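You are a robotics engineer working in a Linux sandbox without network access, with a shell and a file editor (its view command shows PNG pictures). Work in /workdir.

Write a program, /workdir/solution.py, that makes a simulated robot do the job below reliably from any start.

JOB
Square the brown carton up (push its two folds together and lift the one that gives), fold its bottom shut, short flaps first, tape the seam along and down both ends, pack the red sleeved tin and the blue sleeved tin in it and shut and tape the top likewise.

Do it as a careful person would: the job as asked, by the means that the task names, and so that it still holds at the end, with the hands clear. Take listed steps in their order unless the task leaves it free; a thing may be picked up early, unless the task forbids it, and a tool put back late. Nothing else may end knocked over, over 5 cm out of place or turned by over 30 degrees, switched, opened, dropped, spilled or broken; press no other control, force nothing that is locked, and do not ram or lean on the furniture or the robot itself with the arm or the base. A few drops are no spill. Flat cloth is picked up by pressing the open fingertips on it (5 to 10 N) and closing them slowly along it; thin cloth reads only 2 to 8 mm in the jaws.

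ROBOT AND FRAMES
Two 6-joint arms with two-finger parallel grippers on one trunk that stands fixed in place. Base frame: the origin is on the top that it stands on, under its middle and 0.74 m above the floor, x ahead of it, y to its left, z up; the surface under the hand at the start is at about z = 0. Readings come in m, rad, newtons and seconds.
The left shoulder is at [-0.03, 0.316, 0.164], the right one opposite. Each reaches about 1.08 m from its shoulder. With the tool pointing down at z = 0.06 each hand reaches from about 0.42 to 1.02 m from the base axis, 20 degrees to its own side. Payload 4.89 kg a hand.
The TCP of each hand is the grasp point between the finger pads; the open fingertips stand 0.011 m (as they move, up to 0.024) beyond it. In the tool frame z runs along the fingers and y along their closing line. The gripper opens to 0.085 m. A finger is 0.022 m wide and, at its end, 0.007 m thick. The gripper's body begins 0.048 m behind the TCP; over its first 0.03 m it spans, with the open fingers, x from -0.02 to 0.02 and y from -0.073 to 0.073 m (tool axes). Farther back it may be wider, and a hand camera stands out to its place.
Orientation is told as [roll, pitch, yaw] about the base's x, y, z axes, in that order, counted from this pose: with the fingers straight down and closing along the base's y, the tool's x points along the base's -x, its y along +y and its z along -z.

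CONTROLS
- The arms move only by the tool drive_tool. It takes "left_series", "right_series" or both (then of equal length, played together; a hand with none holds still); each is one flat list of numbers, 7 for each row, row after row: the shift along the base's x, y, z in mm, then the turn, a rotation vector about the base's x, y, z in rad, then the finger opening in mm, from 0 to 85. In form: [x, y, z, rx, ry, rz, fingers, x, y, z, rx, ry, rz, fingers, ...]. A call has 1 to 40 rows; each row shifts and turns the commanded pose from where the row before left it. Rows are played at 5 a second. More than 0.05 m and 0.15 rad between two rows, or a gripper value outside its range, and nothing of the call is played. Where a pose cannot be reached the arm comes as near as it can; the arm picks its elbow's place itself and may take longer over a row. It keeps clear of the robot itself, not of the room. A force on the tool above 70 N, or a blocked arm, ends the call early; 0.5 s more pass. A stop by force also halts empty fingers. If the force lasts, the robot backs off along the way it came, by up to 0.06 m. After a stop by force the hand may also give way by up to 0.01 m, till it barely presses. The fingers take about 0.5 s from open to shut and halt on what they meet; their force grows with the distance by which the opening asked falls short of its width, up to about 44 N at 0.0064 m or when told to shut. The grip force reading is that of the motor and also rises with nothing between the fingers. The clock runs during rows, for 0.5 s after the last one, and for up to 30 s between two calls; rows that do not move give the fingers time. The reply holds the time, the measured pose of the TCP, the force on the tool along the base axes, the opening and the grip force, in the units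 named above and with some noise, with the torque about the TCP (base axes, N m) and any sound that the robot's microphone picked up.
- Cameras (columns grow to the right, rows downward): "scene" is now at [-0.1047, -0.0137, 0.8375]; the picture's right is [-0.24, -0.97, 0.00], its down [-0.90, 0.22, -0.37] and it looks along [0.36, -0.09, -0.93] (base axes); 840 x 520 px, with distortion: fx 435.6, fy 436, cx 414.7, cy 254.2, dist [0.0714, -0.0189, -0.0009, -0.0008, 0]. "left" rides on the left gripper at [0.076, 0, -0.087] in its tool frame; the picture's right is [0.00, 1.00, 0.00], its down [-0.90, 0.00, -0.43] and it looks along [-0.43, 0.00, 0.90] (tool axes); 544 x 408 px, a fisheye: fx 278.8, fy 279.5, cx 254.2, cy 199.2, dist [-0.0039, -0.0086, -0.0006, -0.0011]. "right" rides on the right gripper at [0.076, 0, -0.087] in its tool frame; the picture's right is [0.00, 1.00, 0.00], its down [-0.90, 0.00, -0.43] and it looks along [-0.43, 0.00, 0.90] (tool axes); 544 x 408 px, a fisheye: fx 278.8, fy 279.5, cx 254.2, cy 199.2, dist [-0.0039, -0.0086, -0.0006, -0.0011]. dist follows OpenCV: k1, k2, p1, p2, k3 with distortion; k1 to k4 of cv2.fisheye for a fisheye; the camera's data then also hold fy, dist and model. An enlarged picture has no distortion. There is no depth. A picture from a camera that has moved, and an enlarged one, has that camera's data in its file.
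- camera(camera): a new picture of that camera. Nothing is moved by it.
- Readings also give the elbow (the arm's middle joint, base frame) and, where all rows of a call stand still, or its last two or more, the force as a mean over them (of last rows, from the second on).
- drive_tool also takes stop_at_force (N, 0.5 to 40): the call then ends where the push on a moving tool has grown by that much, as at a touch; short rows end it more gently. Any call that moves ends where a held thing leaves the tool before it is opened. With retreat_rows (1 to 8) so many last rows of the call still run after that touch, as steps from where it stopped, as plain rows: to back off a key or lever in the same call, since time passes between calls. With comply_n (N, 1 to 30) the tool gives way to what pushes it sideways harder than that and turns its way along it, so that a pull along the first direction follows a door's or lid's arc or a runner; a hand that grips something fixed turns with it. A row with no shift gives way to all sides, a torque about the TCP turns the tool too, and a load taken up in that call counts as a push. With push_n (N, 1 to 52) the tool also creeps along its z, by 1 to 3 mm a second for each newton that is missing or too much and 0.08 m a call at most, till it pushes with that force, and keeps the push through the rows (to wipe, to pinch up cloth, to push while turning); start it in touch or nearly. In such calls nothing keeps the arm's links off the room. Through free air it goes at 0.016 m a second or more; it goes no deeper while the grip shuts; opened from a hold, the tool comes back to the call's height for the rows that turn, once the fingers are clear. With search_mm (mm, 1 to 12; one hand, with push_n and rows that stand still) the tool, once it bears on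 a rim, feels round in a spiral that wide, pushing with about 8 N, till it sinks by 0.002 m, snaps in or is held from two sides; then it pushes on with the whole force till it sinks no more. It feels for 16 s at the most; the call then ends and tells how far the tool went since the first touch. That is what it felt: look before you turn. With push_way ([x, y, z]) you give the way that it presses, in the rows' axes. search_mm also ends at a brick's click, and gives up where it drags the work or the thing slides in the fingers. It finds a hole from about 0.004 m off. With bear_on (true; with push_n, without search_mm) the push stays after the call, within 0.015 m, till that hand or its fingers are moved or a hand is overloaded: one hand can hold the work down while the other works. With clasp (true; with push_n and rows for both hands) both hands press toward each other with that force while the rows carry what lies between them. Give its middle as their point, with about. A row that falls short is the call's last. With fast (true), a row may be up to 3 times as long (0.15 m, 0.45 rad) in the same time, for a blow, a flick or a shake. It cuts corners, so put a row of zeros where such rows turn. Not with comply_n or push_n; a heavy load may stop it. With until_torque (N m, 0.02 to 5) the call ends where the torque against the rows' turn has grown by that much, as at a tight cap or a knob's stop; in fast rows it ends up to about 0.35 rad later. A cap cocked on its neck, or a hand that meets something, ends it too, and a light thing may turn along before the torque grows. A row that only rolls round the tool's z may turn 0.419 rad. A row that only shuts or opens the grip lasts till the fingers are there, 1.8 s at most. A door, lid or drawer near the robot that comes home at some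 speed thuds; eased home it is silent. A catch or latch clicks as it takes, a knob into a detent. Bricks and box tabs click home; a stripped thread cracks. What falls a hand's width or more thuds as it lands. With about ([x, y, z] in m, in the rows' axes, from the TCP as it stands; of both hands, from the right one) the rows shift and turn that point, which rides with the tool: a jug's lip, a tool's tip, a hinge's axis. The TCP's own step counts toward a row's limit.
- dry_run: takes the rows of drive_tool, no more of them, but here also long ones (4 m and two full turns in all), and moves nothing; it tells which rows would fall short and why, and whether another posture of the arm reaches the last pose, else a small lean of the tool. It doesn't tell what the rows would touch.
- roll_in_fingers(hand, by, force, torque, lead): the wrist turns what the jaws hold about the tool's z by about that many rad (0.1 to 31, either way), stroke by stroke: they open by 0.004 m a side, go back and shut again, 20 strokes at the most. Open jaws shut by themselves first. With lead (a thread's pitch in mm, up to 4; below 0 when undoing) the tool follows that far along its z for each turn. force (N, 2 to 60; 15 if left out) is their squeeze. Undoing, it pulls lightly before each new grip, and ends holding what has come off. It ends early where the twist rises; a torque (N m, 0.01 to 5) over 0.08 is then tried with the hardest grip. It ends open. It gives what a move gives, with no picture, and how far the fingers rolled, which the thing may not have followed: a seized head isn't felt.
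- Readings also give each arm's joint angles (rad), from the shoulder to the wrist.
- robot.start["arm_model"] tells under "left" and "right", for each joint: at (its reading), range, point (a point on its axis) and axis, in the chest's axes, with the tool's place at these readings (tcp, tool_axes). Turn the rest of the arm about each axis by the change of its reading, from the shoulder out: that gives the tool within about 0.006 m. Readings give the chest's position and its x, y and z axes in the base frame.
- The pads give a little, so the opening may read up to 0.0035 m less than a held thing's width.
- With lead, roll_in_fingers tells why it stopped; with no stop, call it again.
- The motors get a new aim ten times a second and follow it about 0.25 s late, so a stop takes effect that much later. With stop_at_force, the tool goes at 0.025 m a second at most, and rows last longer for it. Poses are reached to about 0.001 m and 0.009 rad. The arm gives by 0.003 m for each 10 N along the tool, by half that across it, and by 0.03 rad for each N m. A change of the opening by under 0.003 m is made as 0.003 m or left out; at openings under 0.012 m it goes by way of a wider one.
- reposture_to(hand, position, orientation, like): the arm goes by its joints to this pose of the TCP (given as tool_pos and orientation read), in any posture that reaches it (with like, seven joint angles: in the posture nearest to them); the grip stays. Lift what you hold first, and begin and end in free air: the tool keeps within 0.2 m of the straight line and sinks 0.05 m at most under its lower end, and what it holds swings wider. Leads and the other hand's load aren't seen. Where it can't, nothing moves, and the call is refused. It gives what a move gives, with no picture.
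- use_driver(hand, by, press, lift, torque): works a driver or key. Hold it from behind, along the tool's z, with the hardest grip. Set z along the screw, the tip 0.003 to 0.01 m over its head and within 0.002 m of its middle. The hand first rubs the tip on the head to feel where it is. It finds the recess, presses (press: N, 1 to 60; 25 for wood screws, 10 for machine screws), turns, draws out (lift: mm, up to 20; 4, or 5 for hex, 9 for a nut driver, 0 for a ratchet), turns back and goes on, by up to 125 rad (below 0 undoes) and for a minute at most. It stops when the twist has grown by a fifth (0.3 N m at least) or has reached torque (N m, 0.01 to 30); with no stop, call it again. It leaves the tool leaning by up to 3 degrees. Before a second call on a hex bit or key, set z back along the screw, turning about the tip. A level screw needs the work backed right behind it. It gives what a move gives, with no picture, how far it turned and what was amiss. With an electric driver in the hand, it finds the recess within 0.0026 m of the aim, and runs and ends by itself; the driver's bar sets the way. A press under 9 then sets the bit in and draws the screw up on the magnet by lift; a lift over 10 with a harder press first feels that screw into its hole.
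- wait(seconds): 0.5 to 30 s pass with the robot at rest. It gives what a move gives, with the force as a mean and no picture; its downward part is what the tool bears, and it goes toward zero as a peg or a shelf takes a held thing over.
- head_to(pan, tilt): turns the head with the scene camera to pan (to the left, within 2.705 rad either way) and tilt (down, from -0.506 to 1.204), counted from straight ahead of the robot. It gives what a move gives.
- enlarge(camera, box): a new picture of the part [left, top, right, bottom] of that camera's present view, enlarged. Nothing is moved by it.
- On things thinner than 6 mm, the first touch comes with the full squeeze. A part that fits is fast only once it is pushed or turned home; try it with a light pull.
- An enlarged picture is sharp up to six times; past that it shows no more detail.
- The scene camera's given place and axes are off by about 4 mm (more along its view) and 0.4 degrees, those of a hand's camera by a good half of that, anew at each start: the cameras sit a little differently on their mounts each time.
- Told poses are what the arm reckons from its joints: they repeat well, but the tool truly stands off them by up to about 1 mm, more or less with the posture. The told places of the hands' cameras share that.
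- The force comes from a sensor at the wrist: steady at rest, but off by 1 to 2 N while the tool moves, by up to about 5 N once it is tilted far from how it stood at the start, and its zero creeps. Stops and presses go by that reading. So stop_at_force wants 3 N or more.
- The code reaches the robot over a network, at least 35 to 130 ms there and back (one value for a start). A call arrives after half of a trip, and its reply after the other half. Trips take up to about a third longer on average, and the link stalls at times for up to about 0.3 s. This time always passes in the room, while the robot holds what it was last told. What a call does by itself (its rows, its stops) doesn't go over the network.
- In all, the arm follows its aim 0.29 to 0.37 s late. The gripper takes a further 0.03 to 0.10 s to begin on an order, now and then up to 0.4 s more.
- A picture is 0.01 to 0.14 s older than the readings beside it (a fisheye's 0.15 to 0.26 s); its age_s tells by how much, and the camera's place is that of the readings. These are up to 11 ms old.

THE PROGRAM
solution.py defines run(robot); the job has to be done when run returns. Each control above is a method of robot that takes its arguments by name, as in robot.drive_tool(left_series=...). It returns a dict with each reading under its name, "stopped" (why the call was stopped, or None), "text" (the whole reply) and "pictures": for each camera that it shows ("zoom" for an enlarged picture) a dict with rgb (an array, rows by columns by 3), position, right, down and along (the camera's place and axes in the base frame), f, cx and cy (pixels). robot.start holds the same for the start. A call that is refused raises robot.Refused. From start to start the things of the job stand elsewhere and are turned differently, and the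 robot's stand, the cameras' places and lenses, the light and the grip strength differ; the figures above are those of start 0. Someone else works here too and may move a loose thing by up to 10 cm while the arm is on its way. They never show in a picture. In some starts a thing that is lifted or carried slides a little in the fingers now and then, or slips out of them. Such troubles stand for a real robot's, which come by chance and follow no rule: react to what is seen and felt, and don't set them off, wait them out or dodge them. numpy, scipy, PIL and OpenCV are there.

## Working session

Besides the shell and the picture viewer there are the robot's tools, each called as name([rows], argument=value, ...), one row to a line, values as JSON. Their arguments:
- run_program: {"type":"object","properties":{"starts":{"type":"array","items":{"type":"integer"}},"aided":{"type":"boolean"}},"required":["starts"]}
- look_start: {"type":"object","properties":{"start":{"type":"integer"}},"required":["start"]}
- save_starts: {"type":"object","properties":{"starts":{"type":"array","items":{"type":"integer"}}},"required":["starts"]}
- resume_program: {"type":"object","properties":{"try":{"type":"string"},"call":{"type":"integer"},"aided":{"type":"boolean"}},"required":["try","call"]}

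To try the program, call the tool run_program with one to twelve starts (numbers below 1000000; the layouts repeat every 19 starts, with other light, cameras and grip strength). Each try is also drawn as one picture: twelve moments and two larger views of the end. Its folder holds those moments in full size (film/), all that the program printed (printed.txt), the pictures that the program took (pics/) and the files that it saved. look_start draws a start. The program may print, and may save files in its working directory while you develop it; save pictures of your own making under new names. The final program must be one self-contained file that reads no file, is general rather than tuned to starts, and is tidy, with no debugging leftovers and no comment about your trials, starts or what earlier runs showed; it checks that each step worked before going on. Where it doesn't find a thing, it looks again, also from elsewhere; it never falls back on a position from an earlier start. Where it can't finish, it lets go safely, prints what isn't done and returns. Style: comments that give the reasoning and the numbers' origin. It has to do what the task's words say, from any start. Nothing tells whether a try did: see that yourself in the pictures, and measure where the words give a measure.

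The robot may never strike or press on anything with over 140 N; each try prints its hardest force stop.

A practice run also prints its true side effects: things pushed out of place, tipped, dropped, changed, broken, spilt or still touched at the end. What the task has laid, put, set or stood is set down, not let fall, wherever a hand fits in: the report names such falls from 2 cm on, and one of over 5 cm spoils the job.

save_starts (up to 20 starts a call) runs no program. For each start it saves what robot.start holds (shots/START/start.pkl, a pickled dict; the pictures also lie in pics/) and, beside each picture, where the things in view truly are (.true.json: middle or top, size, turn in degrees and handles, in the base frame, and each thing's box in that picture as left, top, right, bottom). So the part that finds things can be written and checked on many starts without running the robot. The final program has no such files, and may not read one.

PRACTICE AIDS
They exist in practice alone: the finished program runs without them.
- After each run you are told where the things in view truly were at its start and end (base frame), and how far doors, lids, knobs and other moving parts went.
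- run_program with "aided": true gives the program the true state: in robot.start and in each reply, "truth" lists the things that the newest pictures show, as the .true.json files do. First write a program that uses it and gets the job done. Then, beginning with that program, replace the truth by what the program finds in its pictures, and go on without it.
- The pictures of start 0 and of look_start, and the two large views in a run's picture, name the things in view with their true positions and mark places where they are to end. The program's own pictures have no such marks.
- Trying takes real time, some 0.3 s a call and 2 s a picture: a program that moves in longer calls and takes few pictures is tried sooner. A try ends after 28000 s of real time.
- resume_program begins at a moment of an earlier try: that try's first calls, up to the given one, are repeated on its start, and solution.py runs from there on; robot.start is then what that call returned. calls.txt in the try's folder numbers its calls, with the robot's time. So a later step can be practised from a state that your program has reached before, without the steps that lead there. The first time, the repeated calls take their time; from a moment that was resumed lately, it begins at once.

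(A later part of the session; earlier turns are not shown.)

```bash
cd /workdir; cat src/b_arm.py
```

```text
# ------------------------------------------------------------------------------------------- arms

SHUT, OPEN = 0.0, 0.085
NO_LOAD = np.zeros((0, 4))
TOOL_DOWN = np.diag([-1.0, 1.0, -1.0])   # the tool's axes where roll, pitch and yaw read zero

# The right arm's lengths and ranges, as in the robot's arm_model; the left one is its mirror image.
SHOULDER = np.array([0.06, -0.42, 0.164])
UPPER_ARM, FOREARM, SIDE_STEP, WRIST, HAND = 0.425, 0.392, 0.134, 0.1, 0.242
JOINT_LOW = np.array([-2.967, -1.658, 0.035, -1.152, 0.25, -3.054])   # 5th: off the wrist's singularity
JOINT_HIGH = np.array([2.967, 1.955, 2.862, 4.765, 2.89, 3.054])
FOLDED_BACK = np.array([0.1, -0.8, 1.9, 1.6, 2.1, 0.0])   # out of the scene camera's view of the table

# An arm as capsules: base, shoulder, upper arm, elbow, forearm, three wrist parts, the gripper's
# links, its fingertips, the camera and the block opposite it. Against the room each is a row of balls.
RADII = np.array([0.06, 0.06, 0.05, 0.055, 0.038, 0.04, 0.04, 0.04, 0.024, 0.012, 0.02, 0.026])
LINKS, FINGERS = 8, 9
BALL_COUNTS = [2, 2, 8, 3, 9, 4, 4, 4, 5, 4, 2, 1]
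BALL_PART = np.repeat(np.arange(len(RADII)), BALL_COUNTS)
BALL_SHARE = np.concatenate([np.linspace(0, 1, count) for count in BALL_COUNTS])[:, None]
# Parts that can meet, with the gap at which the controller starts to hold them apart.
PAIR_A, PAIR_B, PAIR_GAP = map(np.array, zip(
    *[(a, b, 0.036 if a < LINKS else 0.032 if a == LINKS else 0.022) for a in range(5, 12) for b in range(3)],
    *[(a, b, 0.03) for a in range(7, 12) for b in (3, 4)], (4, 0, 0.03), (4, 1, 0.03)))
# The head's post, its foot and its bracket, as capsules.
POST_FROM = np.array([[0, 0, 0.1], [0, 0, 0], [0.05, 0, 0.09]])
POST_TO = np.array([[-0.12, 0, 0.8], [0, 0, 0.05], [-0.06, 0, 0.09]])
POST_RADII = np.array([0.03, 0.055, 0.03])
MOUNTS = [(pose(foot * (X + Y)), np.array([half, half, 0.02]))   # where the post and the arms stand on the table
          for foot, half in ((0 * Z, 0.05), (SHOULDER, 0.06), (SHOULDER * [1, -1, 1], 0.06))]


def fingertip(rotation, opening, towards):
    """In the tool frame, the point of the fingertips that lies farthest in a direction."""
    reach = np.interp(opening, [0, 0.03, 0.05, 0.07, 0.085], [0.024, 0.0236, 0.0215, 0.017, 0.011])
    corners = np.array([[x, side * (opening / 2 + y), reach]
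                        for x in (-0.011, 0.011) for y in (0, 0.007) for side in (1, -1)])
    along = corners @ rotation.T @ towards
    return corners[along > along.max() - 1e-4].mean(0)


def touching(point, rotation, opening, towards):
    """The tool pose whose fingertips, pushing in a direction, just touch a point."""
    return placed(fingertip(rotation, opening, towards), point, rotation)


def leaning(away, lean, camera):
    """A hand that comes from above, its wrist leant in the direction `away`, its camera on one side."""
    return axes(-Z * cos(lean) - away * sin(lean), camera)


class Arm:
    """One arm: its geometry, its last readings and what it was last told."""

    def __init__(self, side):
        self.side = side
        self.mirror = np.diag([1, -1 if side == "left" else 1, 1, 1.0])
        self.aim = None             # the commanded pose; rows are steps from it
        self.opening = OPEN
        self.load = NO_LOAD         # what the hand holds, as balls in the tool frame

    def read(self, reply):
        def reading(name):
            return np.array(reply[f"{self.side}_{name}"])

        self.tool = pose(reading("tool_pos"), Rotation.from_euler("xyz", reading("orientation")).as_matrix() @ TOOL_DOWN)
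        self.joints = np.delete(reading("joint angles"), 2)   # the third of the seven is a dummy
        self.force, self.torque, self.width = reading("wrist_force"), reading("wrist_torque"), reading("grip_width")

    def solve(self, tools):
        """Joint angles for tool poses (elbow up, wrist unflipped), and which of the poses are in reach."""
        tools = self.mirror @ tools @ self.mirror
        x, z = tools[..., :3, 0], tools[..., :3, 2]
        wrist = tools[..., :3, 3] - HAND * z - SHOULDER
        radius = norm(wrist[..., :2])
        pan = wrapped(np.arctan2(wrist[..., 1], wrist[..., 0]) - np.arcsin(np.minimum(SIDE_STEP / radius, 1)), 2 * np.pi)
        ahead = np.stack([np.cos(pan), np.sin(pan), 0 * pan], -1)
        bend = np.arccos(np.clip(dot(z, np.cross(Z, ahead)), -1, 1))
        pitch = np.arctan2(-dot(z, ahead), -z[..., 2])
        link = ahead * np.cos(pitch)[..., None] - Z * np.sin(pitch)[..., None]
        out, up = dot(wrist - WRIST * link, ahead), (wrist - WRIST * link)[..., 2]
        cosine = (out ** 2 + up ** 2 - UPPER_ARM ** 2 - FOREARM ** 2) / (2 * UPPER_ARM * FOREARM)
        elbow = np.arccos(np.clip(cosine, -1, 1))
        lift = np.arctan2(out, up) - np.arctan2(FOREARM * np.sin(elbow), UPPER_ARM + FOREARM * np.cos(elbow))
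        middle = (JOINT_LOW[3] + JOINT_HIGH[3]) / 2
        nod = middle + wrapped(lift + elbow - pitch - middle, 2 * np.pi)
        roll = np.arctan2(dot(np.cross(x, link), z), -dot(link, x))
        return np.stack([pan, lift, elbow, nod, bend, roll], -1), (radius > SIDE_STEP) & (np.abs(cosine) < 1)

    def shape(self, joints, opening=OPEN):
        """The tool poses at these joint angles, and both ends of each capsule."""
        pan, lift, elbow, nod, bend, roll = (joints[..., k, None] for k in range(6))
        ahead = X * np.cos(pan) + Y * np.sin(pan)
        aside = np.cross(Z, ahead)
        upper = Z * np.cos(lift) + ahead * np.sin(lift)
        fore = Z * np.cos(lift + elbow) + ahead * np.sin(lift + elbow)
        pitch = lift + elbow - nod
        link = ahead * np.cos(pitch) - Z * np.sin(pitch)
        z = aside * np.cos(bend) - (Z * np.cos(pitch) + ahead * np.sin(pitch)) * np.sin(bend)
        x = -link * np.cos(roll) - np.cross(z, link) * np.sin(roll)
        base = SHOULDER + 0 * ahead
        knee = base + 0.007 * aside + UPPER_ARM * upper
        first = knee + FOREARM * fore
        second = first + (SIDE_STEP - 0.007) * aside
        third = second + WRIST * link
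        tools = np.zeros(joints.shape[:-1] + (4, 4))
        tools[..., :3, :], tools[..., 3, 3] = np.stack([x, np.cross(z, x), z, third + HAND * z], -1), 1
        tip = opening / 2 + 0.003
        capsules = [(base - 0.1 * Z, base + 0.02 * Z), (base + 0.038 * aside, base + 0.158 * aside),
                    (base + 0.138 * aside, base + 0.138 * aside + 0.4 * upper),
                    (knee + 0.02 * aside, knee + 0.14 * aside), (knee + 0.01 * fore, knee + 0.39 * fore),
                    (first - 0.02 * aside, first + 0.12 * aside), (second - 0.01 * link, second + 0.11 * link),
                    (third - 0.02 * z, third + 0.11 * z)]
        capsules += [(apply(tools, a), apply(tools, b)) for a, b in (
            ([0, -0.05, -0.05], [0, 0.05, -0.05]), ([0, -tip, 0.002], [0, tip, 0.002]),
            ([0.05, 0, -0.112], [0.083, 0, -0.1]), ([-0.04, 0, -0.103], [-0.04, 0, -0.103]))]
        starts, ends = (np.stack(points, -2) @ self.mirror[:3, :3] for points in zip(*capsules))
        return self.mirror @ tools @ self.mirror, starts, ends

    def body(self, joints, opening, load):
        """The arm with its load as balls, and its room from its own parts, the post and its joints' ends."""
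        tools, a, b = self.shape(joints, opening)
        own = segment_distance(a[..., PAIR_A, :], b[..., PAIR_A, :], a[..., PAIR_B, :], b[..., PAIR_B, :])
        own = (own - RADII[PAIR_A] - RADII[PAIR_B] - PAIR_GAP).min(-1)
        centres = np.concatenate([a[..., BALL_PART, :] * (1 - BALL_SHARE) + b[..., BALL_PART, :] * BALL_SHARE,
                                  apply(tools, load[:, :3])], -2)
        radii = np.concatenate([RADII[BALL_PART], load[:, 3]]) + 0 * centres[..., 0]
        post = segment_distance(centres[..., None, :], centres[..., None, :], POST_FROM, POST_TO) - POST_RADII
        limits = np.minimum(joints - JOINT_LOW, JOINT_HIGH - joints).min(-1) * 0.2   # 0.05 rad counts as 1 cm
        # The gaps between own parts already hold the controller's margin, so 0 there is as good as 1 cm.
        room = np.minimum(np.minimum(own + 0.01, limits), (post.min(-1) - radii).min(-1))
        return np.concatenate([centres, radii[..., None]], -1), room

    def balls(self):
        return self.body(self.joints, self.width, self.load)[0]


class Move:
    """One way to do something with one hand: the tool's poses, and whatever names that way."""

    def __init__(self, poses, way=None):
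        self.poses, self.way = list(poses), way
        self.arm = self.opening = self.balls = self.room = None   # known once it has been rated


MAP_LOW, MAP_STEP, MAP_SHAPE = np.array([-0.2, -1.2]), 0.005, (190, 380)   # the table map's corner, cell, x by y
CLUTTER_HEIGHT = 0.06   # other things on the bench, leaflets apart, are no taller
PLENTY = 0.02           # more room than this makes a move no better


class Cell:
    """Both arms in their room: chooses among moves, finds ways and drives."""

    def __init__(self, robot):
        self.robot = robot
        self.left, self.right = self.arms = Arm("left"), Arm("right")
        self.blocks = {"mounts": MOUNTS}      # by name, lists of (pose, half sizes) to keep clear of
        self.clutter = np.zeros(MAP_SHAPE)    # each map cell's distance from anything but bare table
        self.heard = ""
        self.note(robot.start)
        for arm in self.arms:
            arm.aim = arm.tool

    def note(self, reply):
        for arm in self.arms:
            arm.read(reply)
        self.heard += str(reply.get("heard") or "")

    def other(self, arm):
        return self.right if arm is self.left else self.left

    def room_at(self, balls, skip=()):
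        """Each ball's room from the clutter and from all blocks but those named."""
        centres = balls[..., :3]
        cell = np.clip(np.rint((centres[..., :2] - MAP_LOW) / MAP_STEP).astype(int), 0, np.array(MAP_SHAPE) - 1)
        room = np.hypot(self.clutter[cell[..., 0], cell[..., 1]], np.maximum(centres[..., 2] - CLUTTER_HEIGHT, 0))
        for name, blocks in self.blocks.items():
            for block in () if name in skip else blocks:
                room = np.minimum(room, block_distance(centres, *block))
        return room - balls[..., 3]

    def arm_room(self, arm, joints, opening, load, work=None):
        """An arm's balls and least room at these joint angles; its gripper and load may touch `work`."""
        balls, own = arm.body(joints, opening, load)
        part = np.concatenate([BALL_PART, np.full(len(load), FINGERS)])
        room = self.room_at(balls, [work])
        room = np.where(part == FINGERS, room + 0.01, np.minimum(room, balls[..., 2] - balls[..., 3] + 0.01))
        for block in self.blocks.get(work, ()):   # the work's place is known well, so less room will do
            near = block_distance(balls[..., :3], *block) - balls[..., 3] + 0.01
            room = np.where((part == LINKS) | (part == FINGERS), room, np.minimum(room, near))
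        return balls, np.minimum(own, room[..., part > 1].min(-1))   # base and shoulder cannot give way

    def rate(self, arm, moves, opening, load=NO_LOAD, work=None, beside=None):
        """Note each move's least room and the arm's balls along it, and return the rooms.

        `beside` are the other arm's balls meanwhile; without them it counts as folded back.
        """
        if not moves:
            return np.zeros(0)
        joints, reached = arm.solve(np.array([move.poses for move in moves]))
        balls, room = self.arm_room(arm, joints, opening, load, work)
        smooth = np.abs(np.diff(joints, axis=1)).max((1, 2), initial=0) < 2.5   # no joint has to go round
        room = np.where(reached.all(1) & smooth, room.min(1), -1)
        beside = self.other(arm).body(FOLDED_BACK, OPEN, NO_LOAD)[0] if beside is None else beside
        if len(beside) and (room > 0).any():
            room[room > 0] = np.minimum(room[room > 0], ball_distance(balls[room > 0], beside) - 0.005)
        for move, move.balls, move.room in zip(moves, balls, room):
            move.arm, move.opening = arm, opening
        return room

    @staticmethod
    def merit(room):
        """Room counts up to PLENTY; earlier moves in a list are liked a little better."""
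        return np.where(room > 0, np.minimum(room, PLENTY) - np.linspace(0, 0.006, len(room)), -np.inf)

    def choose(self, arm, moves, opening, load=NO_LOAD, work=None, beside=None):
        """The roomiest of the moves."""
        room = self.rate(arm, moves, opening, load, work, beside)
        if not (room > 0).any():
            raise Trouble(f"the {arm.side} arm has no room to work on the {work}")
        return moves[self.merit(room).argmax()]

    def choose_pair(self, left_moves, left_opening, right_moves, right_opening, work):
        """The roomiest pair of moves for both hands at once."""
        left_merit = self.merit(self.rate(self.left, left_moves, left_opening, work=work, beside=NO_LOAD))
        right_room = self.rate(self.right, right_moves, right_opening, work=work, beside=NO_LOAD)
        rights = [move for move in right_moves if move.room > 0]
        best, pair = -np.inf, None
        for k in np.argsort(-left_merit)[:12] if rights else ():
            room = np.minimum(right_room[right_room > 0], left_moves[k].room)
            room = np.minimum(room, ball_distance(np.array([move.balls for move in rights]), left_moves[k].balls) - 0.005)
            merit = self.merit(room) - 0.006 * k / len(left_moves)
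            if merit.max() > best:
                best, pair, least = merit.max(), (left_moves[k], rights[merit.argmax()]), room[merit.argmax()]
        if pair is None:
            raise Trouble(f"the arms have no room to work on the {work} together")
        pair[0].room = pair[1].room = least
        return pair

    def drive(self, paths, step=0.045, swing=0.14, guard=None, settle=False):
        """Take hands through lists of poses in step, at most `step` m and `swing` rad a row.

        With `guard` (N) an unexpected touch ends the move. `settle` ends it with still rows, so
        that the force is read as a mean.
        """
        rows = {arm: [arm.aim] for arm in paths}
        for k in range(max(map(len, paths.values()))):
            goals = {arm: path[min(k, len(path) - 1)] for arm, path in paths.items()}
            count = int(max((apart(rows[arm][-1], goal) / np.array([step, swing])).max()
                            for arm, goal in goals.items()) - 1e-6) + 1
            for arm, goal in goals.items():
                rows[arm] += [blend(rows[arm][-1], goal, (n + 1) / count) for n in range(count)]
        series = {}
        for arm, poses in rows.items():
            poses += poses[-1:] * 3 * settle
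            series[arm] = np.array([[*(b[:3, 3] - a[:3, 3]) * 1000, *twist(a, b), arm.opening * 1000]
                                    for a, b in zip(poses, poses[1:])])
        for first in range(0, max(map(len, series.values())), 40):
            call = {f"{arm.side}_series": part[first:first + 40].ravel().tolist() for arm, part in series.items()}
            reply = self.robot.drive_tool(**call, **({"stop_at_force": guard} if guard else {}))
            self.note(reply)
            for arm, poses in rows.items():
                arm.aim = poses[min(first + 40, len(poses) - 1)]
                if reply["stopped"] or f"{arm.side} hand out of reach" in reply["text"]:
                    arm.aim = arm.tool   # after either, the controller goes on from where the tool is
                if apart(arm.aim, arm.tool)[0] > 0.02:
                    raise Trouble(f"the {arm.side} arm fell short")
            if "left the tool" in str(reply["stopped"]) and not any(len(arm.load) for arm in paths):
                # Card that both fingers only pushed on can count as held; that is no reason to stop.
                row = first + int(re.search(r"row (\d+)", reply["stopped"])[1])
                return self.drive({arm: poses[row:] for arm, poses in rows.items()}, step, swing, guard, settle)
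            if reply["stopped"]:
                raise Trouble(f"a move was stopped ({reply['stopped']})")

    def grip(self, arm, opening):
        arm.opening = opening
        self.drive({arm: [arm.aim]}, settle=True)

    def wait(self, seconds):
        self.note(self.robot.wait(seconds=seconds))

    def press(self, arm, direction, force, give, unloaded):
        """Creep until the tool pushes with `force` N; it yields by `give` m per N; `unloaded` reads as none."""
        for _ in range(8):
            missing = force - (unloaded - arm.force) @ direction
            if abs(missing) < 0.7 + 0.1 * force:
                return
            self.drive({arm: [pose(direction * np.clip(missing * give, -0.006, 0.006)) @ arm.aim]}, 0.003, settle=True)
        raise Trouble(f"the {arm.side} hand found nothing to press on")

    def way_to(self, arm, goal, opening):
        """Tool poses that take an arm through free air to the joint angles `goal`."""
        other = self.other(arm).balls()

        def clearance(joints):
            balls, room = self.arm_room(arm, joints, max(opening, arm.width), arm.load)
            # A wrist over its own base would leave the first joint's angle open for the controller.
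            reach = (UPPER_ARM * np.sin(joints[:, 1]) + FOREARM * np.sin(joints[:, 1] + joints[:, 2])
                     + WRIST * np.cos(joints[:, 1] + joints[:, 2] - joints[:, 3]))
            return np.min([room, ball_distance(balls, other) - 0.01, reach - 0.05], 0)

        if clearance(goal[None])[0] < -0.012:
            raise Trouble(f"the {arm.side} arm's goal is not free")
        corners = find_path(clearance, arm.joints, goal, np.full(6, 0.7), 0.018)
        poses = [arm.tool]
        for a, b in zip(corners, corners[1:]):
            fine = arm.shape(np.linspace(a, b, int(np.abs(b - a).max() / 0.01) + 2))[0]
            for this, following in zip(fine, fine[1:]):
                if (apart(poses[-1], following) > np.array([0.044, 0.135])).any():
                    poses.append(this)
            poses += [fine[-1]] * 2   # a still row keeps the arm from cutting the corner
        return poses[1:]

    def travel(self, arm, goal, opening=None, staying=None):
        """Go through free air to a tool pose. The other arm makes way first, unless it is staying."""
        if staying is None:
            self.fold_back(self.other(arm))
        arm.opening = arm.opening if opening is None else opening
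        poses = self.way_to(arm, arm.solve(goal)[0], arm.opening)
        # Counting the rows from where the tool is, rather than from its aim, cancels the arm's sag.
        arm.aim = arm.tool
        self.drive({arm: poses[:-1] + [goal]})
        arm.aim = arm.tool

    def begin(self, *moves, staying=None):
        """Bring the hands to the first poses of their moves."""
        for move in moves:
            self.travel(move.arm, move.poses[0], move.opening, staying)
            staying = move.arm

    def play(self, moves, first, last, *pace, **options):
        """Drive the poses from `first` up to `last` of one move, or of two together."""
        self.drive({move.arm: move.poses[first:last] for move in moves}, *pace, **options)

    def fold_back(self, *arms):
        """Take arms out of the way and out of the scene camera's view."""
        for arm in sorted(arms, key=lambda arm: -arm.tool[2, 3]):
            if np.abs(arm.joints - FOLDED_BACK)[:5].max() > 0.1:
                poses = self.way_to(arm, FOLDED_BACK, arm.opening)
                arm.aim = arm.tool
                self.drive({arm: poses})
```

```bash
cd /workdir; cat src/a_geo.py src/c_things.py
```

```text
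"""Erect a flat carton, tape its bottom, pack two tins in it, and tape its top.

Lengths are in metres, design angles in degrees, joint angles in radians. A pose is a 4 x 4 matrix
in the base frame. The file goes from geometry over the arms and the cameras to the job's steps.
"""
import re
from contextlib import contextmanager, suppress
from copy import copy
from itertools import product

import cv2
import numpy as np
from scipy.ndimage import distance_transform_edt
from scipy.optimize import least_squares
from scipy.spatial.transform import Rotation

X, Y, Z = np.eye(3)


class Trouble(Exception):
    """A step did not do what it should have done."""


# --------------------------------------------------------------------------------------- geometry

def sin(angle):
    return np.sin(np.radians(angle))


def cos(angle):
    return np.cos(np.radians(angle))


def dot(a, b):
    return (a * b).sum(-1)


def norm(v):
    return np.linalg.norm(v, axis=-1)


def unit(v):
    return v / np.asarray(norm(v))[..., None]


def turn(axis, angle):
    return Rotation.from_rotvec(axis * np.radians(angle)).as_matrix()


def axes(z, x):
    """The rotation whose z axis is z and whose x axis is as near to x as it can be."""
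    z = unit(z)
    x = unit(x - z * (x @ z))
    return np.column_stack([x, np.cross(z, x), z])


def pose(point, rotation=np.eye(3)):
    result = np.eye(4)
    result[:3, :3], result[:3, 3] = rotation, point
    return result


def on_table(x, y, yaw):
    return pose([x, y, 0], turn(Z, yaw))


def table_place(frame):
    """x, y and yaw of a pose."""
    return np.array([frame[0, 3], frame[1, 3], np.degrees(np.arctan2(frame[1, 0], frame[0, 0]))])


def placed(local, point, rotation):
    """The pose with this rotation that has its own point `local` at `point`."""
    return pose(point - rotation @ local, rotation)


def raised(frame, height):
    return pose(Z * height) @ frame


def drawn_back(tool, distance):
    return tool @ pose(-Z * distance)


def inverse(frame):
    return np.linalg.inv(frame)


def apply(frames, points):
    """Points (n x 3, or one) given in one pose or in a stack of poses, in the base frame."""
    points = np.asarray(points, float)
    origin = frames[..., None, :3, 3] if points.ndim > 1 else frames[..., :3, 3]
    return points @ np.swapaxes(frames[..., :3, :3], -1, -2) + origin


def twist(a, b):
    return Rotation.from_matrix(b[:3, :3] @ a[:3, :3].T).as_rotvec()


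def apart(a, b):
    """Distance and angle (rad) between two poses."""
    return norm(b[:3, 3] - a[:3, 3]), norm(twist(a, b))


def blend(a, b, share):
    return pose(a[:3, 3] + (b[:3, 3] - a[:3, 3]) * share,
                Rotation.from_rotvec(twist(a, b) * share).as_matrix() @ a[:3, :3])


def wrapped(angle, period=360):
    return (angle + period / 2) % period - period / 2


def sweep(first, last, step):
    """Both ends and even steps of at most `step` between them."""
    return np.linspace(first, last, int(np.ceil(abs(last - first) / step)) + 1)


def segment_distance(a, b, c, d):
    """Least distance between the segments a-b and c-d."""
    u, v, w = b - a, d - c, a - c
    uu, uv, vv, uw, vw = dot(u, u) + 1e-12, dot(u, v), dot(v, v) + 1e-12, dot(u, w), dot(v, w)
    s = np.clip((uv * vw - vv * uw) / (uu * vv - uv * uv + 1e-14), 0, 1)
    t = np.clip((uv * s + vw) / vv, 0, 1)
    s = np.clip((uv * t - uw) / uu, 0, 1)
    return norm(w + s[..., None] * u - t[..., None] * v)


def block_distance(points, frame, half):
    """Distance of points from a block given by its middle's pose and half sizes; below 0 inside."""
    outside = np.abs((points - frame[:3, 3]) @ frame[:3, :3]) - half
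    return norm(np.maximum(outside, 0)) + np.minimum(outside.max(-1), 0)


def ball_distance(balls, others):
    """For each set of balls (n x k x 4: centre, radius), its least distance from the other balls."""
    flat, others = balls.reshape(-1, 4), others.reshape(-1, 4)
    a, b = flat[:, :3], others[:, :3]
    gaps = np.sqrt(np.maximum(dot(a, a)[:, None] + dot(b, b) - 2 * a @ b.T, 0)) - others[:, 3]
    return (gaps.min(1) - flat[:, 3]).reshape(len(balls), -1).min(1)


def find_path(clearance, start, goal, spread, margin):
    """Corners of a path between two points of a configuration space, by two random trees.

    clearance maps points to the room left there. The path keeps `margin`, except near its ends,
    which may be tighter; `spread` is the scale of each coordinate.
    """
    ends = clearance(np.array([start, goal]))

    def length(step):
        return norm(step / spread)

    def is_free(a, b):
        points = np.linspace(a, b, int(length(b - a) / 0.05) + 2)
        ramp = np.minimum(ends[0] + 0.02 * length(points - start), ends[1] + 0.02 * length(points - goal))
        return (clearance(points) > np.minimum(margin, ramp - 0.002)).all()

    def nearest(tree, point):
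        return tree[length(np.array([branch[-1] for branch in tree]) - point).argmin()]

    if is_free(start, goal):
        return [start, goal]
    chance = np.random.default_rng(0)
    trees = [[start]], [[goal]]
    for count in range(3000):
        grown, other = trees[count % 2], trees[1 - count % 2]
        point = start + (goal - start) * chance.random() + chance.normal(0, spread)
        branch = nearest(grown, point)
        point = branch[-1] + (point - branch[-1]) * min(1, 0.7 / length(point - branch[-1]))
        if not is_free(branch[-1], point):
            continue
        grown.append(branch + [point])
        rest = nearest(other, point)
        if is_free(point, rest[-1]):
            path = (grown[-1] + rest[::-1])[::-1 if count % 2 else 1]
            corners, at = [start], 0
            while at < len(path) - 1:
                at = next(k for k in range(len(path) - 1, at, -1) if k == at + 1 or is_free(path[at], path[k]))
                corners.append(path[at])
            return corners
    raise Trouble("no free way")


# ----------------------------------------------------------------------------------------- things

# The carton: 0.2 x 0.15 x 0.1 m inside, of 4 mm card, its flaps hinged at the card's inner face.
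CARD, FLAP = 0.004, 0.075
INNER = np.array([0.1, 0.075, 0.05])   # half sizes
OUTER = INNER + CARD
# Lying flat, its frame is at the middle of the wide wall that lies on the table, x towards the fold
# that gives and y towards its top. The other fold stays on the table.
FIXED_FOLD, GIVING_FOLD, FLAT_HALF_WIDTH = -0.1, 0.25, INNER[2] + FLAP
FLAT_MIDDLE = (FIXED_FOLD + GIVING_FOLD) / 2

# A tin's frame is on the table under its middle, x along it.
TIN = np.array([0.0585, 0.0285, 0.021])   # half sizes
TINS = "red tin", "blue tin"

# The tape gun lies on its side. Its frame is on the table under the middle of its outline, x to the
# nose, y to the roll's side.
ROLLER, ROLLER_RADIUS = np.array([0.141, -0.05, 0.029]), 0.0125
HANDLE_LINE, HANDLE_WIDTH = -0.018, 0.022
GUN_BALLS = np.array(
    [[0.141, -0.05, z, 0.0135] for z in (0.012, 0.029, 0.046)] + [[0.115, -0.035, z, 0.02] for z in (0.018, 0.04)]
    + [[0.085, -0.025, 0.029, 0.034], [-0.015, -0.025, 0.025, 0.033]]
    + [[0.033 + 0.028 * cos(a), 0.0095 + 0.028 * sin(a), 0.029, 0.033] for a in range(0, 360, 60)]
    + [[x, HANDLE_LINE, 0.029, 0.018] for x in np.arange(-0.14, -0.03, 0.025)])
TIN_BALLS = np.array([[x, y, TIN[2], 0.024] for x in (-0.04, 0, 0.04) for y in (-0.01, 0.01)])

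# Blocks of the loose things: middle and half sizes.
BLOCKS = {"gun": [([0.033, 0.0095, 0.029], [0.05, 0.05, 0.029]), ([0.11, -0.035, 0.029], [0.045, 0.028, 0.029]),
                  ([-0.085, HANDLE_LINE, 0.027], [0.068, 0.012, 0.02])],
          "carton": [([FLAT_MIDDLE, 0, 0.006], [0.175, FLAT_HALF_WIDTH, 0.006])],
          **{name: [(TIN[2] * Z, TIN)] for name in TINS}}


def blocks_of(name, place):
    return [(place @ pose(middle), np.array(half)) for middle, half in BLOCKS[name]]


def load_of(name, grip):
    """A held thing as balls in the tool frame; `grip` is the tool's pose in the thing's frame."""
    balls = GUN_BALLS if name == "gun" else TIN_BALLS
    return np.column_stack([apply(inverse(grip), balls[:, :3]), balls[:, 3]])


def footprint(x_from, x_to, half_width):
    """A rectangle on the table as a grid of points (balls without size)."""
    return np.array([[x, y, 0.005, 0] for x in sweep(x_from, x_to, 0.025) for y in sweep(-half_width, half_width, 0.025)])


class Box:
    """The squared carton. Its frame is at the middle of its walls, x along the seams, z to its top."""

    def __init__(self, frame, shut=()):
        self.shut = shut   # the ends that are taped: -1 the bottom, 1 the top
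        self.low, self.high = (end * (OUTER + Z * (0 if end in shut else FLAP - CARD)) for end in (-1, 1))
        self.frame = raised(frame, -self.lowest(frame))

    def lowest(self, frame):
        return apply(frame, list(product(*zip(self.low, self.high))))[:, 2].min()

    def ground(self):
        """The frame on the table under it with x along the seam, pointing away from the robot or to its left."""
        x, y, yaw = table_place(self.frame)
        return on_table(x, y, 45 + wrapped(yaw - 45, 180))

    def top(self):
        """Height of the upper long flaps' outside once they are shut."""
        return self.frame[2, 3] + OUTER[2]

    def solid(self):
        return [(self.frame @ pose((self.low + self.high) / 2), (self.high - self.low) / 2)]

    def walls(self):
        """Blocks for the box standing open at the top, with all its upper flaps up."""
        height = (self.top() - CARD + FLAP) / 2
        return [(self.ground() @ pose(side * axis * (OUTER - CARD / 2) + Z * height),
                 OUTER * (X + Y - axis) + axis * CARD / 2 + Z * height) for axis in (X, Y) for side in (1, -1)]

    def body(self, *extras):
        """Blocks for the standing box up to its shut upper flaps, and more given in its ground frame."""
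        parts = [(Z * self.top() / 2, OUTER * (X + Y) + Z * self.top() / 2), *extras]
        return [(self.ground() @ pose(middle), np.array(half)) for middle, half in parts]

    def roofed(self):
        """Blocks for the standing box with its upper long flaps sprung back half way."""
        return self.body(([0, 0, self.top()], [INNER[0], 0.04, 0.05]))
```

```bash
cd /workdir; cat src/d_see.py
```

```text
# ---------------------------------------------------------------------------------------- pictures

# Colours are handled as logarithms of red, green and blue. Differences of these do not change with
# the light's strength or cast. Each vector below weighs them into one quality.
LIGHT = np.array([1, 1, 1]) / 3
RED = np.array([1, -1.7, 0.7])      # about 1 more on sleeve and gun than on wood, card or tape
BLUE = np.array([-1, 0, 1])         # about 1.5 more on the blue sleeve, 0.5 more on anything grey
CONTRAST = np.array([LIGHT, [3, -3, 0], [0, -3, 3]])   # hue counts thrice, as it varies little in wood


class Picture:
    """A camera's picture. The balls `hiding` mask the robot's own parts; `mount` is the camera's true pose in its told one."""

    def __init__(self, data, hiding, mount=np.eye(4)):
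        camera = pose(data["position"], np.column_stack([data["right"], data["down"], data["along"]])) @ mount
        self.position, self.rotation = camera[:3, 3], camera[:3, :3]
        self.focal, self.centre = np.array([data["f"], data.get("fy", data["f"])]), np.array([data["cx"], data["cy"]])
        self.model, self.distortion = data.get("model"), data.get("dist")
        self.image = np.dstack([np.log(data["rgb"].astype(np.float32) + 8), np.ones(data["rgb"].shape[:2], np.float32)])
        self.blurred = {}
        self.hide(hiding)

    def project(self, points):
        x, y, z = np.moveaxis(((points - self.position) @ self.rotation).astype(np.float32), -1, 0)
        if self.model == "fisheye":
            radius = np.hypot(x, y) + 1e-9
            angle = np.arctan2(radius, z)
            scale = angle * np.polyval([*self.distortion[3::-1], 1], angle ** 2) / radius
            x, y = x * scale, y * scale
        else:
            x, y = (np.clip(v / np.maximum(z, 0.01), -1.5, 1.5) for v in (x, y))
            if self.model:
                k1, k2, p1, p2, k3 = map(float, self.distortion)
                square = x * x + y * y
                scale = 1 + square * (k1 + square * (k2 + square * k3))
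                x, y = (x * scale + 2 * p1 * x * y + p2 * (square + 2 * x * x),
                        y * scale + 2 * p2 * x * y + p1 * (square + 2 * y * y))
        return (np.stack([x, y], -1) * self.focal + self.centre).astype(np.float32)

    def hide(self, balls):
        """Mark what lies behind these balls as not seen."""
        seen = self.image[..., 3].copy()
        for *centre, radius in balls:
            sight = centre - self.position
            if sight @ self.rotation[:, 2] > radius:
                across = axes(sight, self.rotation[:, 0])
                rim = [centre + radius * across @ [cos(angle), sin(angle), 0] for angle in range(0, 360, 30)]
                cv2.fillConvexPoly(seen, np.rint(self.project(np.array(rim))).astype(np.int32), 0)
        self.image, self.blurred = np.dstack([self.image[..., :3], seen]), {}

    def sample(self, points, blur):
        """The colours at these points, smoothed over `blur` metres there, and how far each is seen (0 to 1)."""
        pixels = self.project(points).reshape(-1, 2)
        sigma = max(0.5, round(2 * blur * self.focal[0] / norm(points.reshape(-1, 3)[0] - self.position)) / 2)
        if sigma not in self.blurred:
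            self.blurred[sigma] = cv2.GaussianBlur(self.image, (0, 0), sigma)
        rows = np.resize(pixels, (len(pixels) // 1000 + 1, 1000, 2))   # remap takes no very long rows
        values = cv2.remap(self.blurred[sigma], rows, None, cv2.INTER_LINEAR).reshape(-1, 4)[:len(pixels)]
        values = values.reshape(points.shape[:-1] + (4,))
        return values[..., :3], values[..., 3]


def step_of(colour, strength):
    """An edge with about this much more of a colour on its inside."""
    return lambda inside, on, outside: (inside - outside) @ colour / strength


def any_step(inside, on, outside):
    return norm((inside - outside) @ CONTRAST.T) / 0.3


def dark_line(strength):
    return lambda inside, on, outside: (np.minimum(inside @ LIGHT, outside @ LIGHT) - on @ LIGHT) / strength


PIECE = 4   # samples to a piece of an edge; they are averaged first, which evens out wood grain and noise


def straight(a, b, outward, pieces):
    """An edge from a to b as sample points, and the direction across it."""
    share = ((np.arange(pieces * PIECE) + 0.5) / (pieces * PIECE)).reshape(pieces, PIECE, 1)
    points = np.array(a) * (1 - share) + np.array(b) * share
    return points, outward + 0 * points


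def circle(middle, radius, pieces):
    angles = np.linspace(0, 360, pieces * PIECE, endpoint=False).reshape(pieces, PIECE, 1)
    outward = X * cos(angles) + Y * sin(angles)
    return middle + radius * outward, outward


def joined(*edges):
    return tuple(np.concatenate(part) for part in zip(*edges))


class Outline:
    """The edges by which a thing is known, in groups that each have their own look."""

    def __init__(self, *groups):
        self.groups = groups

    def score(self, picture, frames, width, groups=None):
        """How well the edges are met (0 to 1) at each of the poses, probing `width` metres to either side."""
        total, count = np.zeros(len(frames)), 0
        for look, (points, outward) in self.groups[:groups]:
            probes = np.stack([points - width * outward, points, points + width * outward])
            for first in range(0, len(frames), 2000):
                colours, seen = picture.sample(apply(frames[first:first + 2000], probes.reshape(-1, 3)), width / 2)
                strength = np.maximum(look(*np.moveaxis(colours.reshape(-1, *probes.shape).mean(3), 1, 0)), 0)
                is_seen = seen.reshape(-1, *probes.shape[:3]).min((1, 3)) > 0.95
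                # A piece that is out of sight counts a little: more than a missing one, less than one that is met.
                total[first:first + 2000] += np.where(is_seen, strength / (strength + 0.4), 0.33).sum(1)
            count += len(points)
        return total / count

    def refine(self, picture, frame, width, reach=(0, 0)):
        """The best pose near one, and its score. First all within `reach` (metres, degrees) are tried."""
        size = max(norm(points[..., :2]).max() for _, (points, _) in self.groups)
        finest = max(0.0015, 1.6 * norm(frame[:3, 3] - picture.position) / picture.focal[0])   # some pixels wide

        def best_of(shifts, turns, probe):
            steps = np.array(list(product(shifts, shifts, turns)))
            frames = shifted(frame, steps)
            scores = self.score(picture, frames, probe) - 1e-4 * norm(steps / (np.abs(steps).max(0) + 1e-9))
            return frames[scores.argmax()], scores.max(), not steps[scores.argmax()].any()

        frame = best_of(sweep(-reach[0], reach[0], width), sweep(-reach[1], reach[1], np.degrees(width / size)), width)[0]
        for probe in np.geomspace(width, finest / 4, 6):
            for _ in range(6):
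                steps = np.array([-0.4, 0, 0.4]) * probe
                frame, score, stays = best_of(steps, np.degrees(steps / size), max(probe, finest))
                if stays:
                    break
        return frame, score

    def search(self, picture, points, pivots, yaws, width):
        """The best pose, and its score, of all that have one of the thing's `pivots` at one of the points."""
        if not len(points):
            return None, 0
        frames = np.array([placed(np.array(pivot), 0 * Z, turn(Z, yaw)) for pivot, yaw in product(pivots, yaws)])
        frames = np.repeat(frames[None], len(points), 0)
        frames[..., :3, 3] += points[:, None]
        frames = frames.reshape(-1, 4, 4)
        frames = frames[np.argsort(-self.score(picture, frames, width, groups=1))[:3000]]
        frames, found = frames[np.argsort(-self.score(picture, frames, width))], []
        while len(frames) and len(found) < 4:
            found.append(self.refine(picture, frames[0], width))
            frames = frames[np.abs(frames - frames[0]).max((1, 2)) > 0.06]
        return max(found, key=lambda result: result[1])


def shifted(frame, steps):
    """A pose moved over the table by each step: x, y, and a turn about its own middle."""
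    frames = np.repeat(frame[None], len(steps), 0)
    frames[:, :3, :3] = Rotation.from_rotvec(np.radians(steps[:, 2:]) * Z).as_matrix() @ frame[:3, :3]
    frames[:, :2, 3] += steps[:, :2]
    return frames


def tin_outline(colour):
    """The sleeve is 71 mm long. Of each side's upper and lower edge, one borders the colour, whichever way it is seen."""
    length, width, height, sleeve = *TIN[:2], 2 * TIN[2], 0.0355
    return Outline(
        (step_of(colour, 1), joined(*[straight([s * sleeve, -width, height], [s * sleeve, width, height], s * X, 3) for s in (1, -1)])),
        (step_of(colour, 1), joined(*[straight([-sleeve, s * width, z], [sleeve, s * width, z], s * Y, 3) for s in (1, -1) for z in (0, height)])),
        (any_step, joined(*[straight([s * length, -width, height], [s * length, width, height], s * X, 2) for s in (1, -1)],
                          *[straight([e * sleeve, s * width, height], [e * length, s * width, height], s * Y, 1) for s in (1, -1) for e in (1, -1)])))


HUB = np.array([0.033, 0.0095, 0.054])
SLIT = np.array([0.052, 0.0875, 0.01])   # the middle of one slit between the flat carton's upper flaps


def gun_outline():
    """The red hub and handle, the roll's rim and the roller's black end."""
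    return Outline(
        (step_of(RED, 0.7), circle(HUB, 0.037, 10)),
        (step_of(RED, 0.7), joined(*[straight([-0.148, HANDLE_LINE + s * 0.0105, z], [-0.035, HANDLE_LINE + s * 0.0105, z], s * Y, 4)
                                     for s in (1, -1) for z in (0.014, 0.044)],
                                   *[straight([x, HANDLE_LINE - 0.007, 0.042], [x, HANDLE_LINE + 0.007, 0.042], s * X, 2)
                                     for x, s in ((-0.153, -1), (-0.025, 1))])),
        (any_step, circle(HUB, 0.053, 10)),
        (step_of(-LIGHT, 0.7), circle(ROLLER * (X + Y) + Z * HUB[2], ROLLER_RADIUS, 4)))


def carton_outline():
    """The flat carton's slits, rim and creases. The slits lie off its middle, which tells the two folds apart."""
    rim, crease, left, right = FLAT_HALF_WIDTH + 0.001, INNER[2], FIXED_FOLD + 0.003, GIVING_FOLD
    return Outline(
        (dark_line(0.4), joined(*[straight([SLIT[0], s * (crease + 0.003), SLIT[2]], [SLIT[0], s * (rim - 0.003), SLIT[2]], X, 3) for s in (1, -1)])),
        (any_step, joined(*[straight([left, s * rim, 0.007], [SLIT[0], s * rim, 0.011], s * Y, 4) for s in (1, -1)],
                          *[straight([SLIT[0], s * rim, 0.013], [right, s * rim, 0.012], s * Y, 5) for s in (1, -1)],
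                          straight([left, -rim, 0.007], [left, rim, 0.007], -X, 7), straight([right, -rim, 0.012], [right, rim, 0.012], X, 7))),
        (dark_line(0.05), joined(*[straight([left, s * crease, 0.008], [right, s * crease, 0.014], Y, 4) for s in (1, -1)])))


# The leaflets are A3 sheets on stands that lean back. Their frame is at the middle of the lower edge.
LEAFLET_HALF_WIDTH, LEAFLET_LENGTH, LEAFLET_SLOPE = 0.21, 0.297, X * sin(27) + Z * cos(27)


def leaflet_outline():
    foot = Y * LEAFLET_HALF_WIDTH
    return Outline(
        (step_of(LIGHT + BLUE, 0.8), straight(-foot, foot, -X, 8)),
        (step_of(LIGHT + BLUE, 0.8), joined(*[straight(s * foot, s * foot + 0.12 * LEAFLET_SLOPE, s * Y, 3) for s in (1, -1)])))


def leaflet_block(place):
    """The sheet with 2 cm behind it."""
    return place @ pose(0 * Z, axes(LEAFLET_SLOPE, X)) @ pose([0.01, 0, LEAFLET_LENGTH / 2]), np.array([0.01, LEAFLET_HALF_WIDTH, LEAFLET_LENGTH / 2])


OUTLINES = {"gun": gun_outline(), "red tin": tin_outline(RED), "blue tin": tin_outline(BLUE / 1.5), "carton": carton_outline()}
MAP_POINTS = np.insert(MAP_LOW + MAP_STEP * np.moveaxis(np.indices(MAP_SHAPE), 0, -1), 2, 0, -1)


def table_colour(colours, seen):
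    """The wood's colour: the median of all that is brownish within the arms' reach."""
    return np.median(colours[(seen > 0.95) & (colours @ BLUE < -0.2) & (norm(MAP_POINTS - [0.3, -0.1, 0]) < 0.6)], 0)


def find(picture, name, near=None):
    """The best pose for a loose thing anywhere in a picture, or within 20 cm of a pose, and its score."""
    outline = OUTLINES[name]
    height = {"gun": HUB[2], "carton": SLIT[2]}.get(name, 2 * TIN[2])
    points = MAP_POINTS + height * Z
    colours, seen = picture.sample(points, 0.001)
    if name == "carton":   # a slit is much darker than the plain brown card on both sides of it
        closed = cv2.morphologyEx(colours, cv2.MORPH_CLOSE, np.ones((3, 3)))
        plain = cv2.morphologyEx(closed, cv2.MORPH_GRADIENT, np.ones((7, 7))).max(-1) < 0.3
        clue = (closed - colours) @ LIGHT * plain * (norm((closed - table_colour(colours, seen)) @ CONTRAST.T) < 0.6)
        pivots, yaws, width, least = (SLIT, SLIT * [1, -1, 1]), range(0, 360, 2), 0.005, 0.1
    else:
        clue = cv2.blur((colours - table_colour(colours, seen)) @ (BLUE / 1.5 if name == "blue tin" else RED) * seen, (7, 7))
        pivots, yaws = ([HUB], range(0, 360, 5)) if name == "gun" else ([height * Z], range(0, 180, 10))
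        width, least = 0.006, 0.35
    possible = (seen > 0.95) & (points[..., 0] < 0.62) & (near is None or norm(MAP_POINTS - near[:3, 3]) < 0.2)
    clue = np.where(possible, clue, 0).ravel()
    order = np.argsort(-clue)[:400]
    return outline.search(picture, points.reshape(-1, 3)[order[clue[order] > least]], pivots, yaws, width)


def find_leaflets(picture):
    outline, found = leaflet_outline(), []
    points = MAP_POINTS[(MAP_POINTS[..., 0] > 0.3) & (MAP_POINTS[..., 0] < 0.62)].reshape(-1, MAP_SHAPE[1], 3)[:, ::3].reshape(-1, 3)
    for _ in range(2):
        place, score = outline.search(picture, points, [0 * Z], range(-16, 17, 4), 0.006)
        found += [place] * int(score > FOUND)
        points = points[np.abs(points[:, 1] - place[1, 3]) > 2 * LEAFLET_HALF_WIDTH]
    return found


def strange_cells(picture, places):
    """The map cells that show anything but bare table and the loose things at these places, and those seen at all."""
    colours, seen = picture.sample(MAP_POINTS, 0.002)
    difference = colours - table_colour(colours, seen)
    # Shadows change the wood's lightness softly and its hue hardly; things differ in hue or have sharp edges.
    sharp = cv2.morphologyEx((colours @ LIGHT).astype(np.float32), cv2.MORPH_GRADIENT, np.ones((3, 3)))
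    strange = ((np.abs(difference @ BLUE) > 0.25) | (difference @ RED > 0.25) | (sharp > 0.4)) & (seen > 0.95)
    shown = picture.project(MAP_POINTS)
    for name, place in places.items():
        for frame, half in blocks_of(name, place):
            hull = cv2.convexHull(picture.project(apply(frame, np.array(list(product((1, -1), repeat=3))) * (half + [0.014, 0.014, 0]))))
            covered = np.zeros(picture.image.shape[:2], np.uint8)
            cv2.fillConvexPoly(covered, np.rint(hull).astype(np.int32), 1)
            strange &= cv2.remap(covered, shown, None, cv2.INTER_NEAREST) == 0
    return strange, seen > 0.95


def clutter_map(pictures, places):
    """Each map cell's distance from anything but bare table and the loose things."""
    strange, seen = np.any([strange_cells(picture, places) for picture in pictures], 0)
    strange = cv2.morphologyEx(strange.astype(np.uint8), cv2.MORPH_OPEN, np.ones((2, 2)))
    _, labels, stats, _ = cv2.connectedComponentsWithStats(strange)
    strange = (stats[:, cv2.CC_STAT_AREA] > 12)[labels] & (labels > 0)   # smaller specks are knots in the wood
    strange = cv2.morphologyEx(strange.astype(np.uint8), cv2.MORPH_CLOSE, np.ones((7, 7))) > 0   # wooden parts look like table
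    nearest = distance_transform_edt(~seen, return_distances=False, return_indices=True)
    return distance_transform_edt(~strange[tuple(nearest)]) * MAP_STEP   # what is hidden is taken to be like its surroundings


POST_BALLS = np.array([[*a + (b - a) * share, radius] for a, b, radius in zip(POST_FROM, POST_TO, POST_RADII)
                       for share in sweep(0, 0.85, 0.03)])   # its top is behind the scene camera
# The caps' outlines from the head, with the arms folded back, measured at a height of 0.22 m.
CAPS, CAP_RADII = np.array([[0.0574, 0.4147, 0.22], [0.0574, -0.4167, 0.22]]), np.array([0.059, 0.0535, 0])
FOUND = 0.42   # an outline scores about 0.55 on its thing, and below this elsewhere
HEAD_PANS, HEAD_TILT = (-0.15, -0.7, 0.4), 1.2   # the first looks at the table between the arms


class Eyes:
    """Takes pictures and finds the things in them."""

    def __init__(self, cell):
        self.cell, self.robot = cell, cell.robot
        self.mount = np.eye(4)   # the scene camera's true pose in its told one
        self.pan = self.overview = None

    def clear_view(self, pan=HEAD_PANS[0]):
        self.cell.fold_back(*self.cell.arms)
        if pan != self.pan:
            self.robot.head_to(pan=pan, tilt=HEAD_TILT)
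            self.pan = pan

    def scene_picture(self, data):
        return Picture(data, np.vstack([POST_BALLS, *[arm.balls() + [0, 0, 0, 0.012] for arm in self.cell.arms]]), self.mount)

    def look(self, pan=HEAD_PANS[0]):
        self.clear_view(pan)
        return self.scene_picture(self.robot.camera(camera="scene")["pictures"]["scene"])

    def calibrate(self):
        """Correct the scene camera by the blue caps on the arms' bases; untold, it is off by 1 cm on the table."""
        self.clear_view()
        picture = self.overview = Picture(self.robot.camera(camera="scene")["pictures"]["scene"], NO_LOAD)
        points, outward = circle(0 * Z, 1, 16)
        outline = Outline((any_step, (points * CAP_RADII, outward)))
        caps = [outline.refine(picture, pose(cap), 0.004, (0.024, 0)) for cap in CAPS]
        if min(score for _, score in caps) > FOUND:
            true, shown = ((np.array(points) - picture.position) @ picture.rotation for points in (CAPS, [cap[:3, 3] for cap, _ in caps]))
            # The least turn and shift, weighed by their told spreads, that bring both caps within half a millimetre.
            error = least_squares(lambda error: [*np.cross(unit(Rotation.from_rotvec(error[:3]).apply(shown)), true - error[3:]).ravel() / 0.0005,
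                                                 *error / [0.007, 0.007, 0.007, 0.004, 0.004, 0.008]], np.zeros(6)).x
            self.mount = pose(error[3:], Rotation.from_rotvec(error[:3]).as_matrix())

    def close_up(self, middle, radius):
        """An enlarged part of the scene camera's view."""
        self.clear_view()
        whole = self.overview
        centre, half = whole.project(middle), radius * whole.focal[0] / norm(middle - whole.position)
        size = whole.image.shape[1::-1]
        box = np.clip([centre - half, centre + half], 0, size).ravel()
        return self.scene_picture(self.robot.enlarge(camera="scene", box=[int(edge) for edge in box])["pictures"]["zoom"])

    def hand_picture(self, arm):
        self.cell.wait(0.5)   # its pictures are up to 0.26 s old
        fingers = [[*apply(arm.tool, [0, side * (arm.width / 2 + out), along]), radius] for side in (1, -1)
                   for out, along, radius in ((0.004, 0.01, 0.014), (0.008, -0.008, 0.016), (0.016, -0.03, 0.022), (-0.02, -0.068, 0.025))]
        hiding = np.vstack([fingers, POST_BALLS, self.cell.other(arm).balls()])
        return Picture(self.robot.camera(camera=arm.side)["pictures"][arm.side], hiding)

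    def views(self):
        """Pictures of the table from ever other places."""
        for pan in HEAD_PANS:
            yield self.look(pan)
        for arm, x, y in ((self.cell.right, 0.4, -0.45), (self.cell.right, 0.3, -0.7), (self.cell.left, 0.35, 0.05)):
            with suppress(Trouble):
                self.cell.travel(arm, pose([x, y, 0.36], TOOL_DOWN))
                yield self.hand_picture(arm)

    def find_things(self, names, known):
        """The places of loose things, and the pictures that it took. `known` are the places of others."""
        places, pictures = {}, []
        for picture in self.views():
            pictures.append(picture)
            for name in sorted(set(names) - set(places), key=lambda name: name != "gun"):
                place, score = find(self.without_gun(picture, name, {**known, **places}), name)
                if score > FOUND:
                    places[name] = place
            if len(places) == len(names):
                return places, pictures
        raise Trouble("could not find the " + " and the ".join(sorted(set(names) - set(places))))

    @staticmethod
    def without_gun(picture, name, places):
        """The gun's red hub can pass for the red tin, so it is masked for that."""
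        if name != "red tin" or "gun" not in places:
            return picture
        picture = copy(picture)
        picture.hide([[*apply(places["gun"], HUB), 0.04]])
        return picture

    def survey(self):
        """Find the loose things, and note all else on the bench as things to keep clear of."""
        cell = self.cell
        # Until the bench has been seen, the hands keep above the leaflets' height and go no farther ahead.
        cell.drive({arm: [raised(arm.aim, max(0, 0.42 - arm.aim[2, 3]))] for arm in cell.arms})
        cell.blocks["bench"] = [(pose([0.75, 0, 0]), np.array([0.5, 2, 0.3])),
                                (pose(X * (max(arm.tool[0, 3] for arm in cell.arms) + 0.25)), np.array([0.1, 2, 2]))]
        self.calibrate()
        places, pictures = self.find_things(list(OUTLINES), {})
        pictures = [picture for picture in pictures if picture.model != "fisheye"]
        leaflets = [place for picture in pictures for place in find_leaflets(picture)]
        cell.clutter = clutter_map(pictures, places)
        if leaflets:   # their stands are 17 cm deep, so the wall is no nearer than that behind them
            wall = pose(X * (max(place[0, 3] for place in leaflets) + 0.27)), np.array([0.1, 2, 2])
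            cell.blocks["bench"] = [wall, *map(leaflet_block, leaflets)]
        return places

    def loose_thing(self, name, places, arm):
        """Where a thing is that a hand is lined up on; someone may have moved it meanwhile."""
        picture = self.without_gun(self.hand_picture(arm), name, places)
        place, score = OUTLINES[name].refine(picture, places[name], 0.003, (0.012, 5))
        if score > FOUND and (apart(place, places[name]) < np.array([0.007, 0.06])).all():
            return places[name]   # that is within this camera's own error
        place, score = find(picture, name, places[name])
        if score < FOUND:
            place = self.find_things([name], places)[0][name]
        if name in TINS and place[:3, 0] @ places[name][:3, 0] < 0:
            place = place @ on_table(0, 0, 180)
        return place

    def flat_carton(self, place):
        """Where the flat carton is, which should be near this place."""
        seen, score = OUTLINES["carton"].refine(self.close_up(apply(place, FLAT_MIDDLE * X), 0.26), place, 0.004, (0.025, 8))
        return seen if score > FOUND else self.find_things(["carton"], {})[0]["carton"]
```

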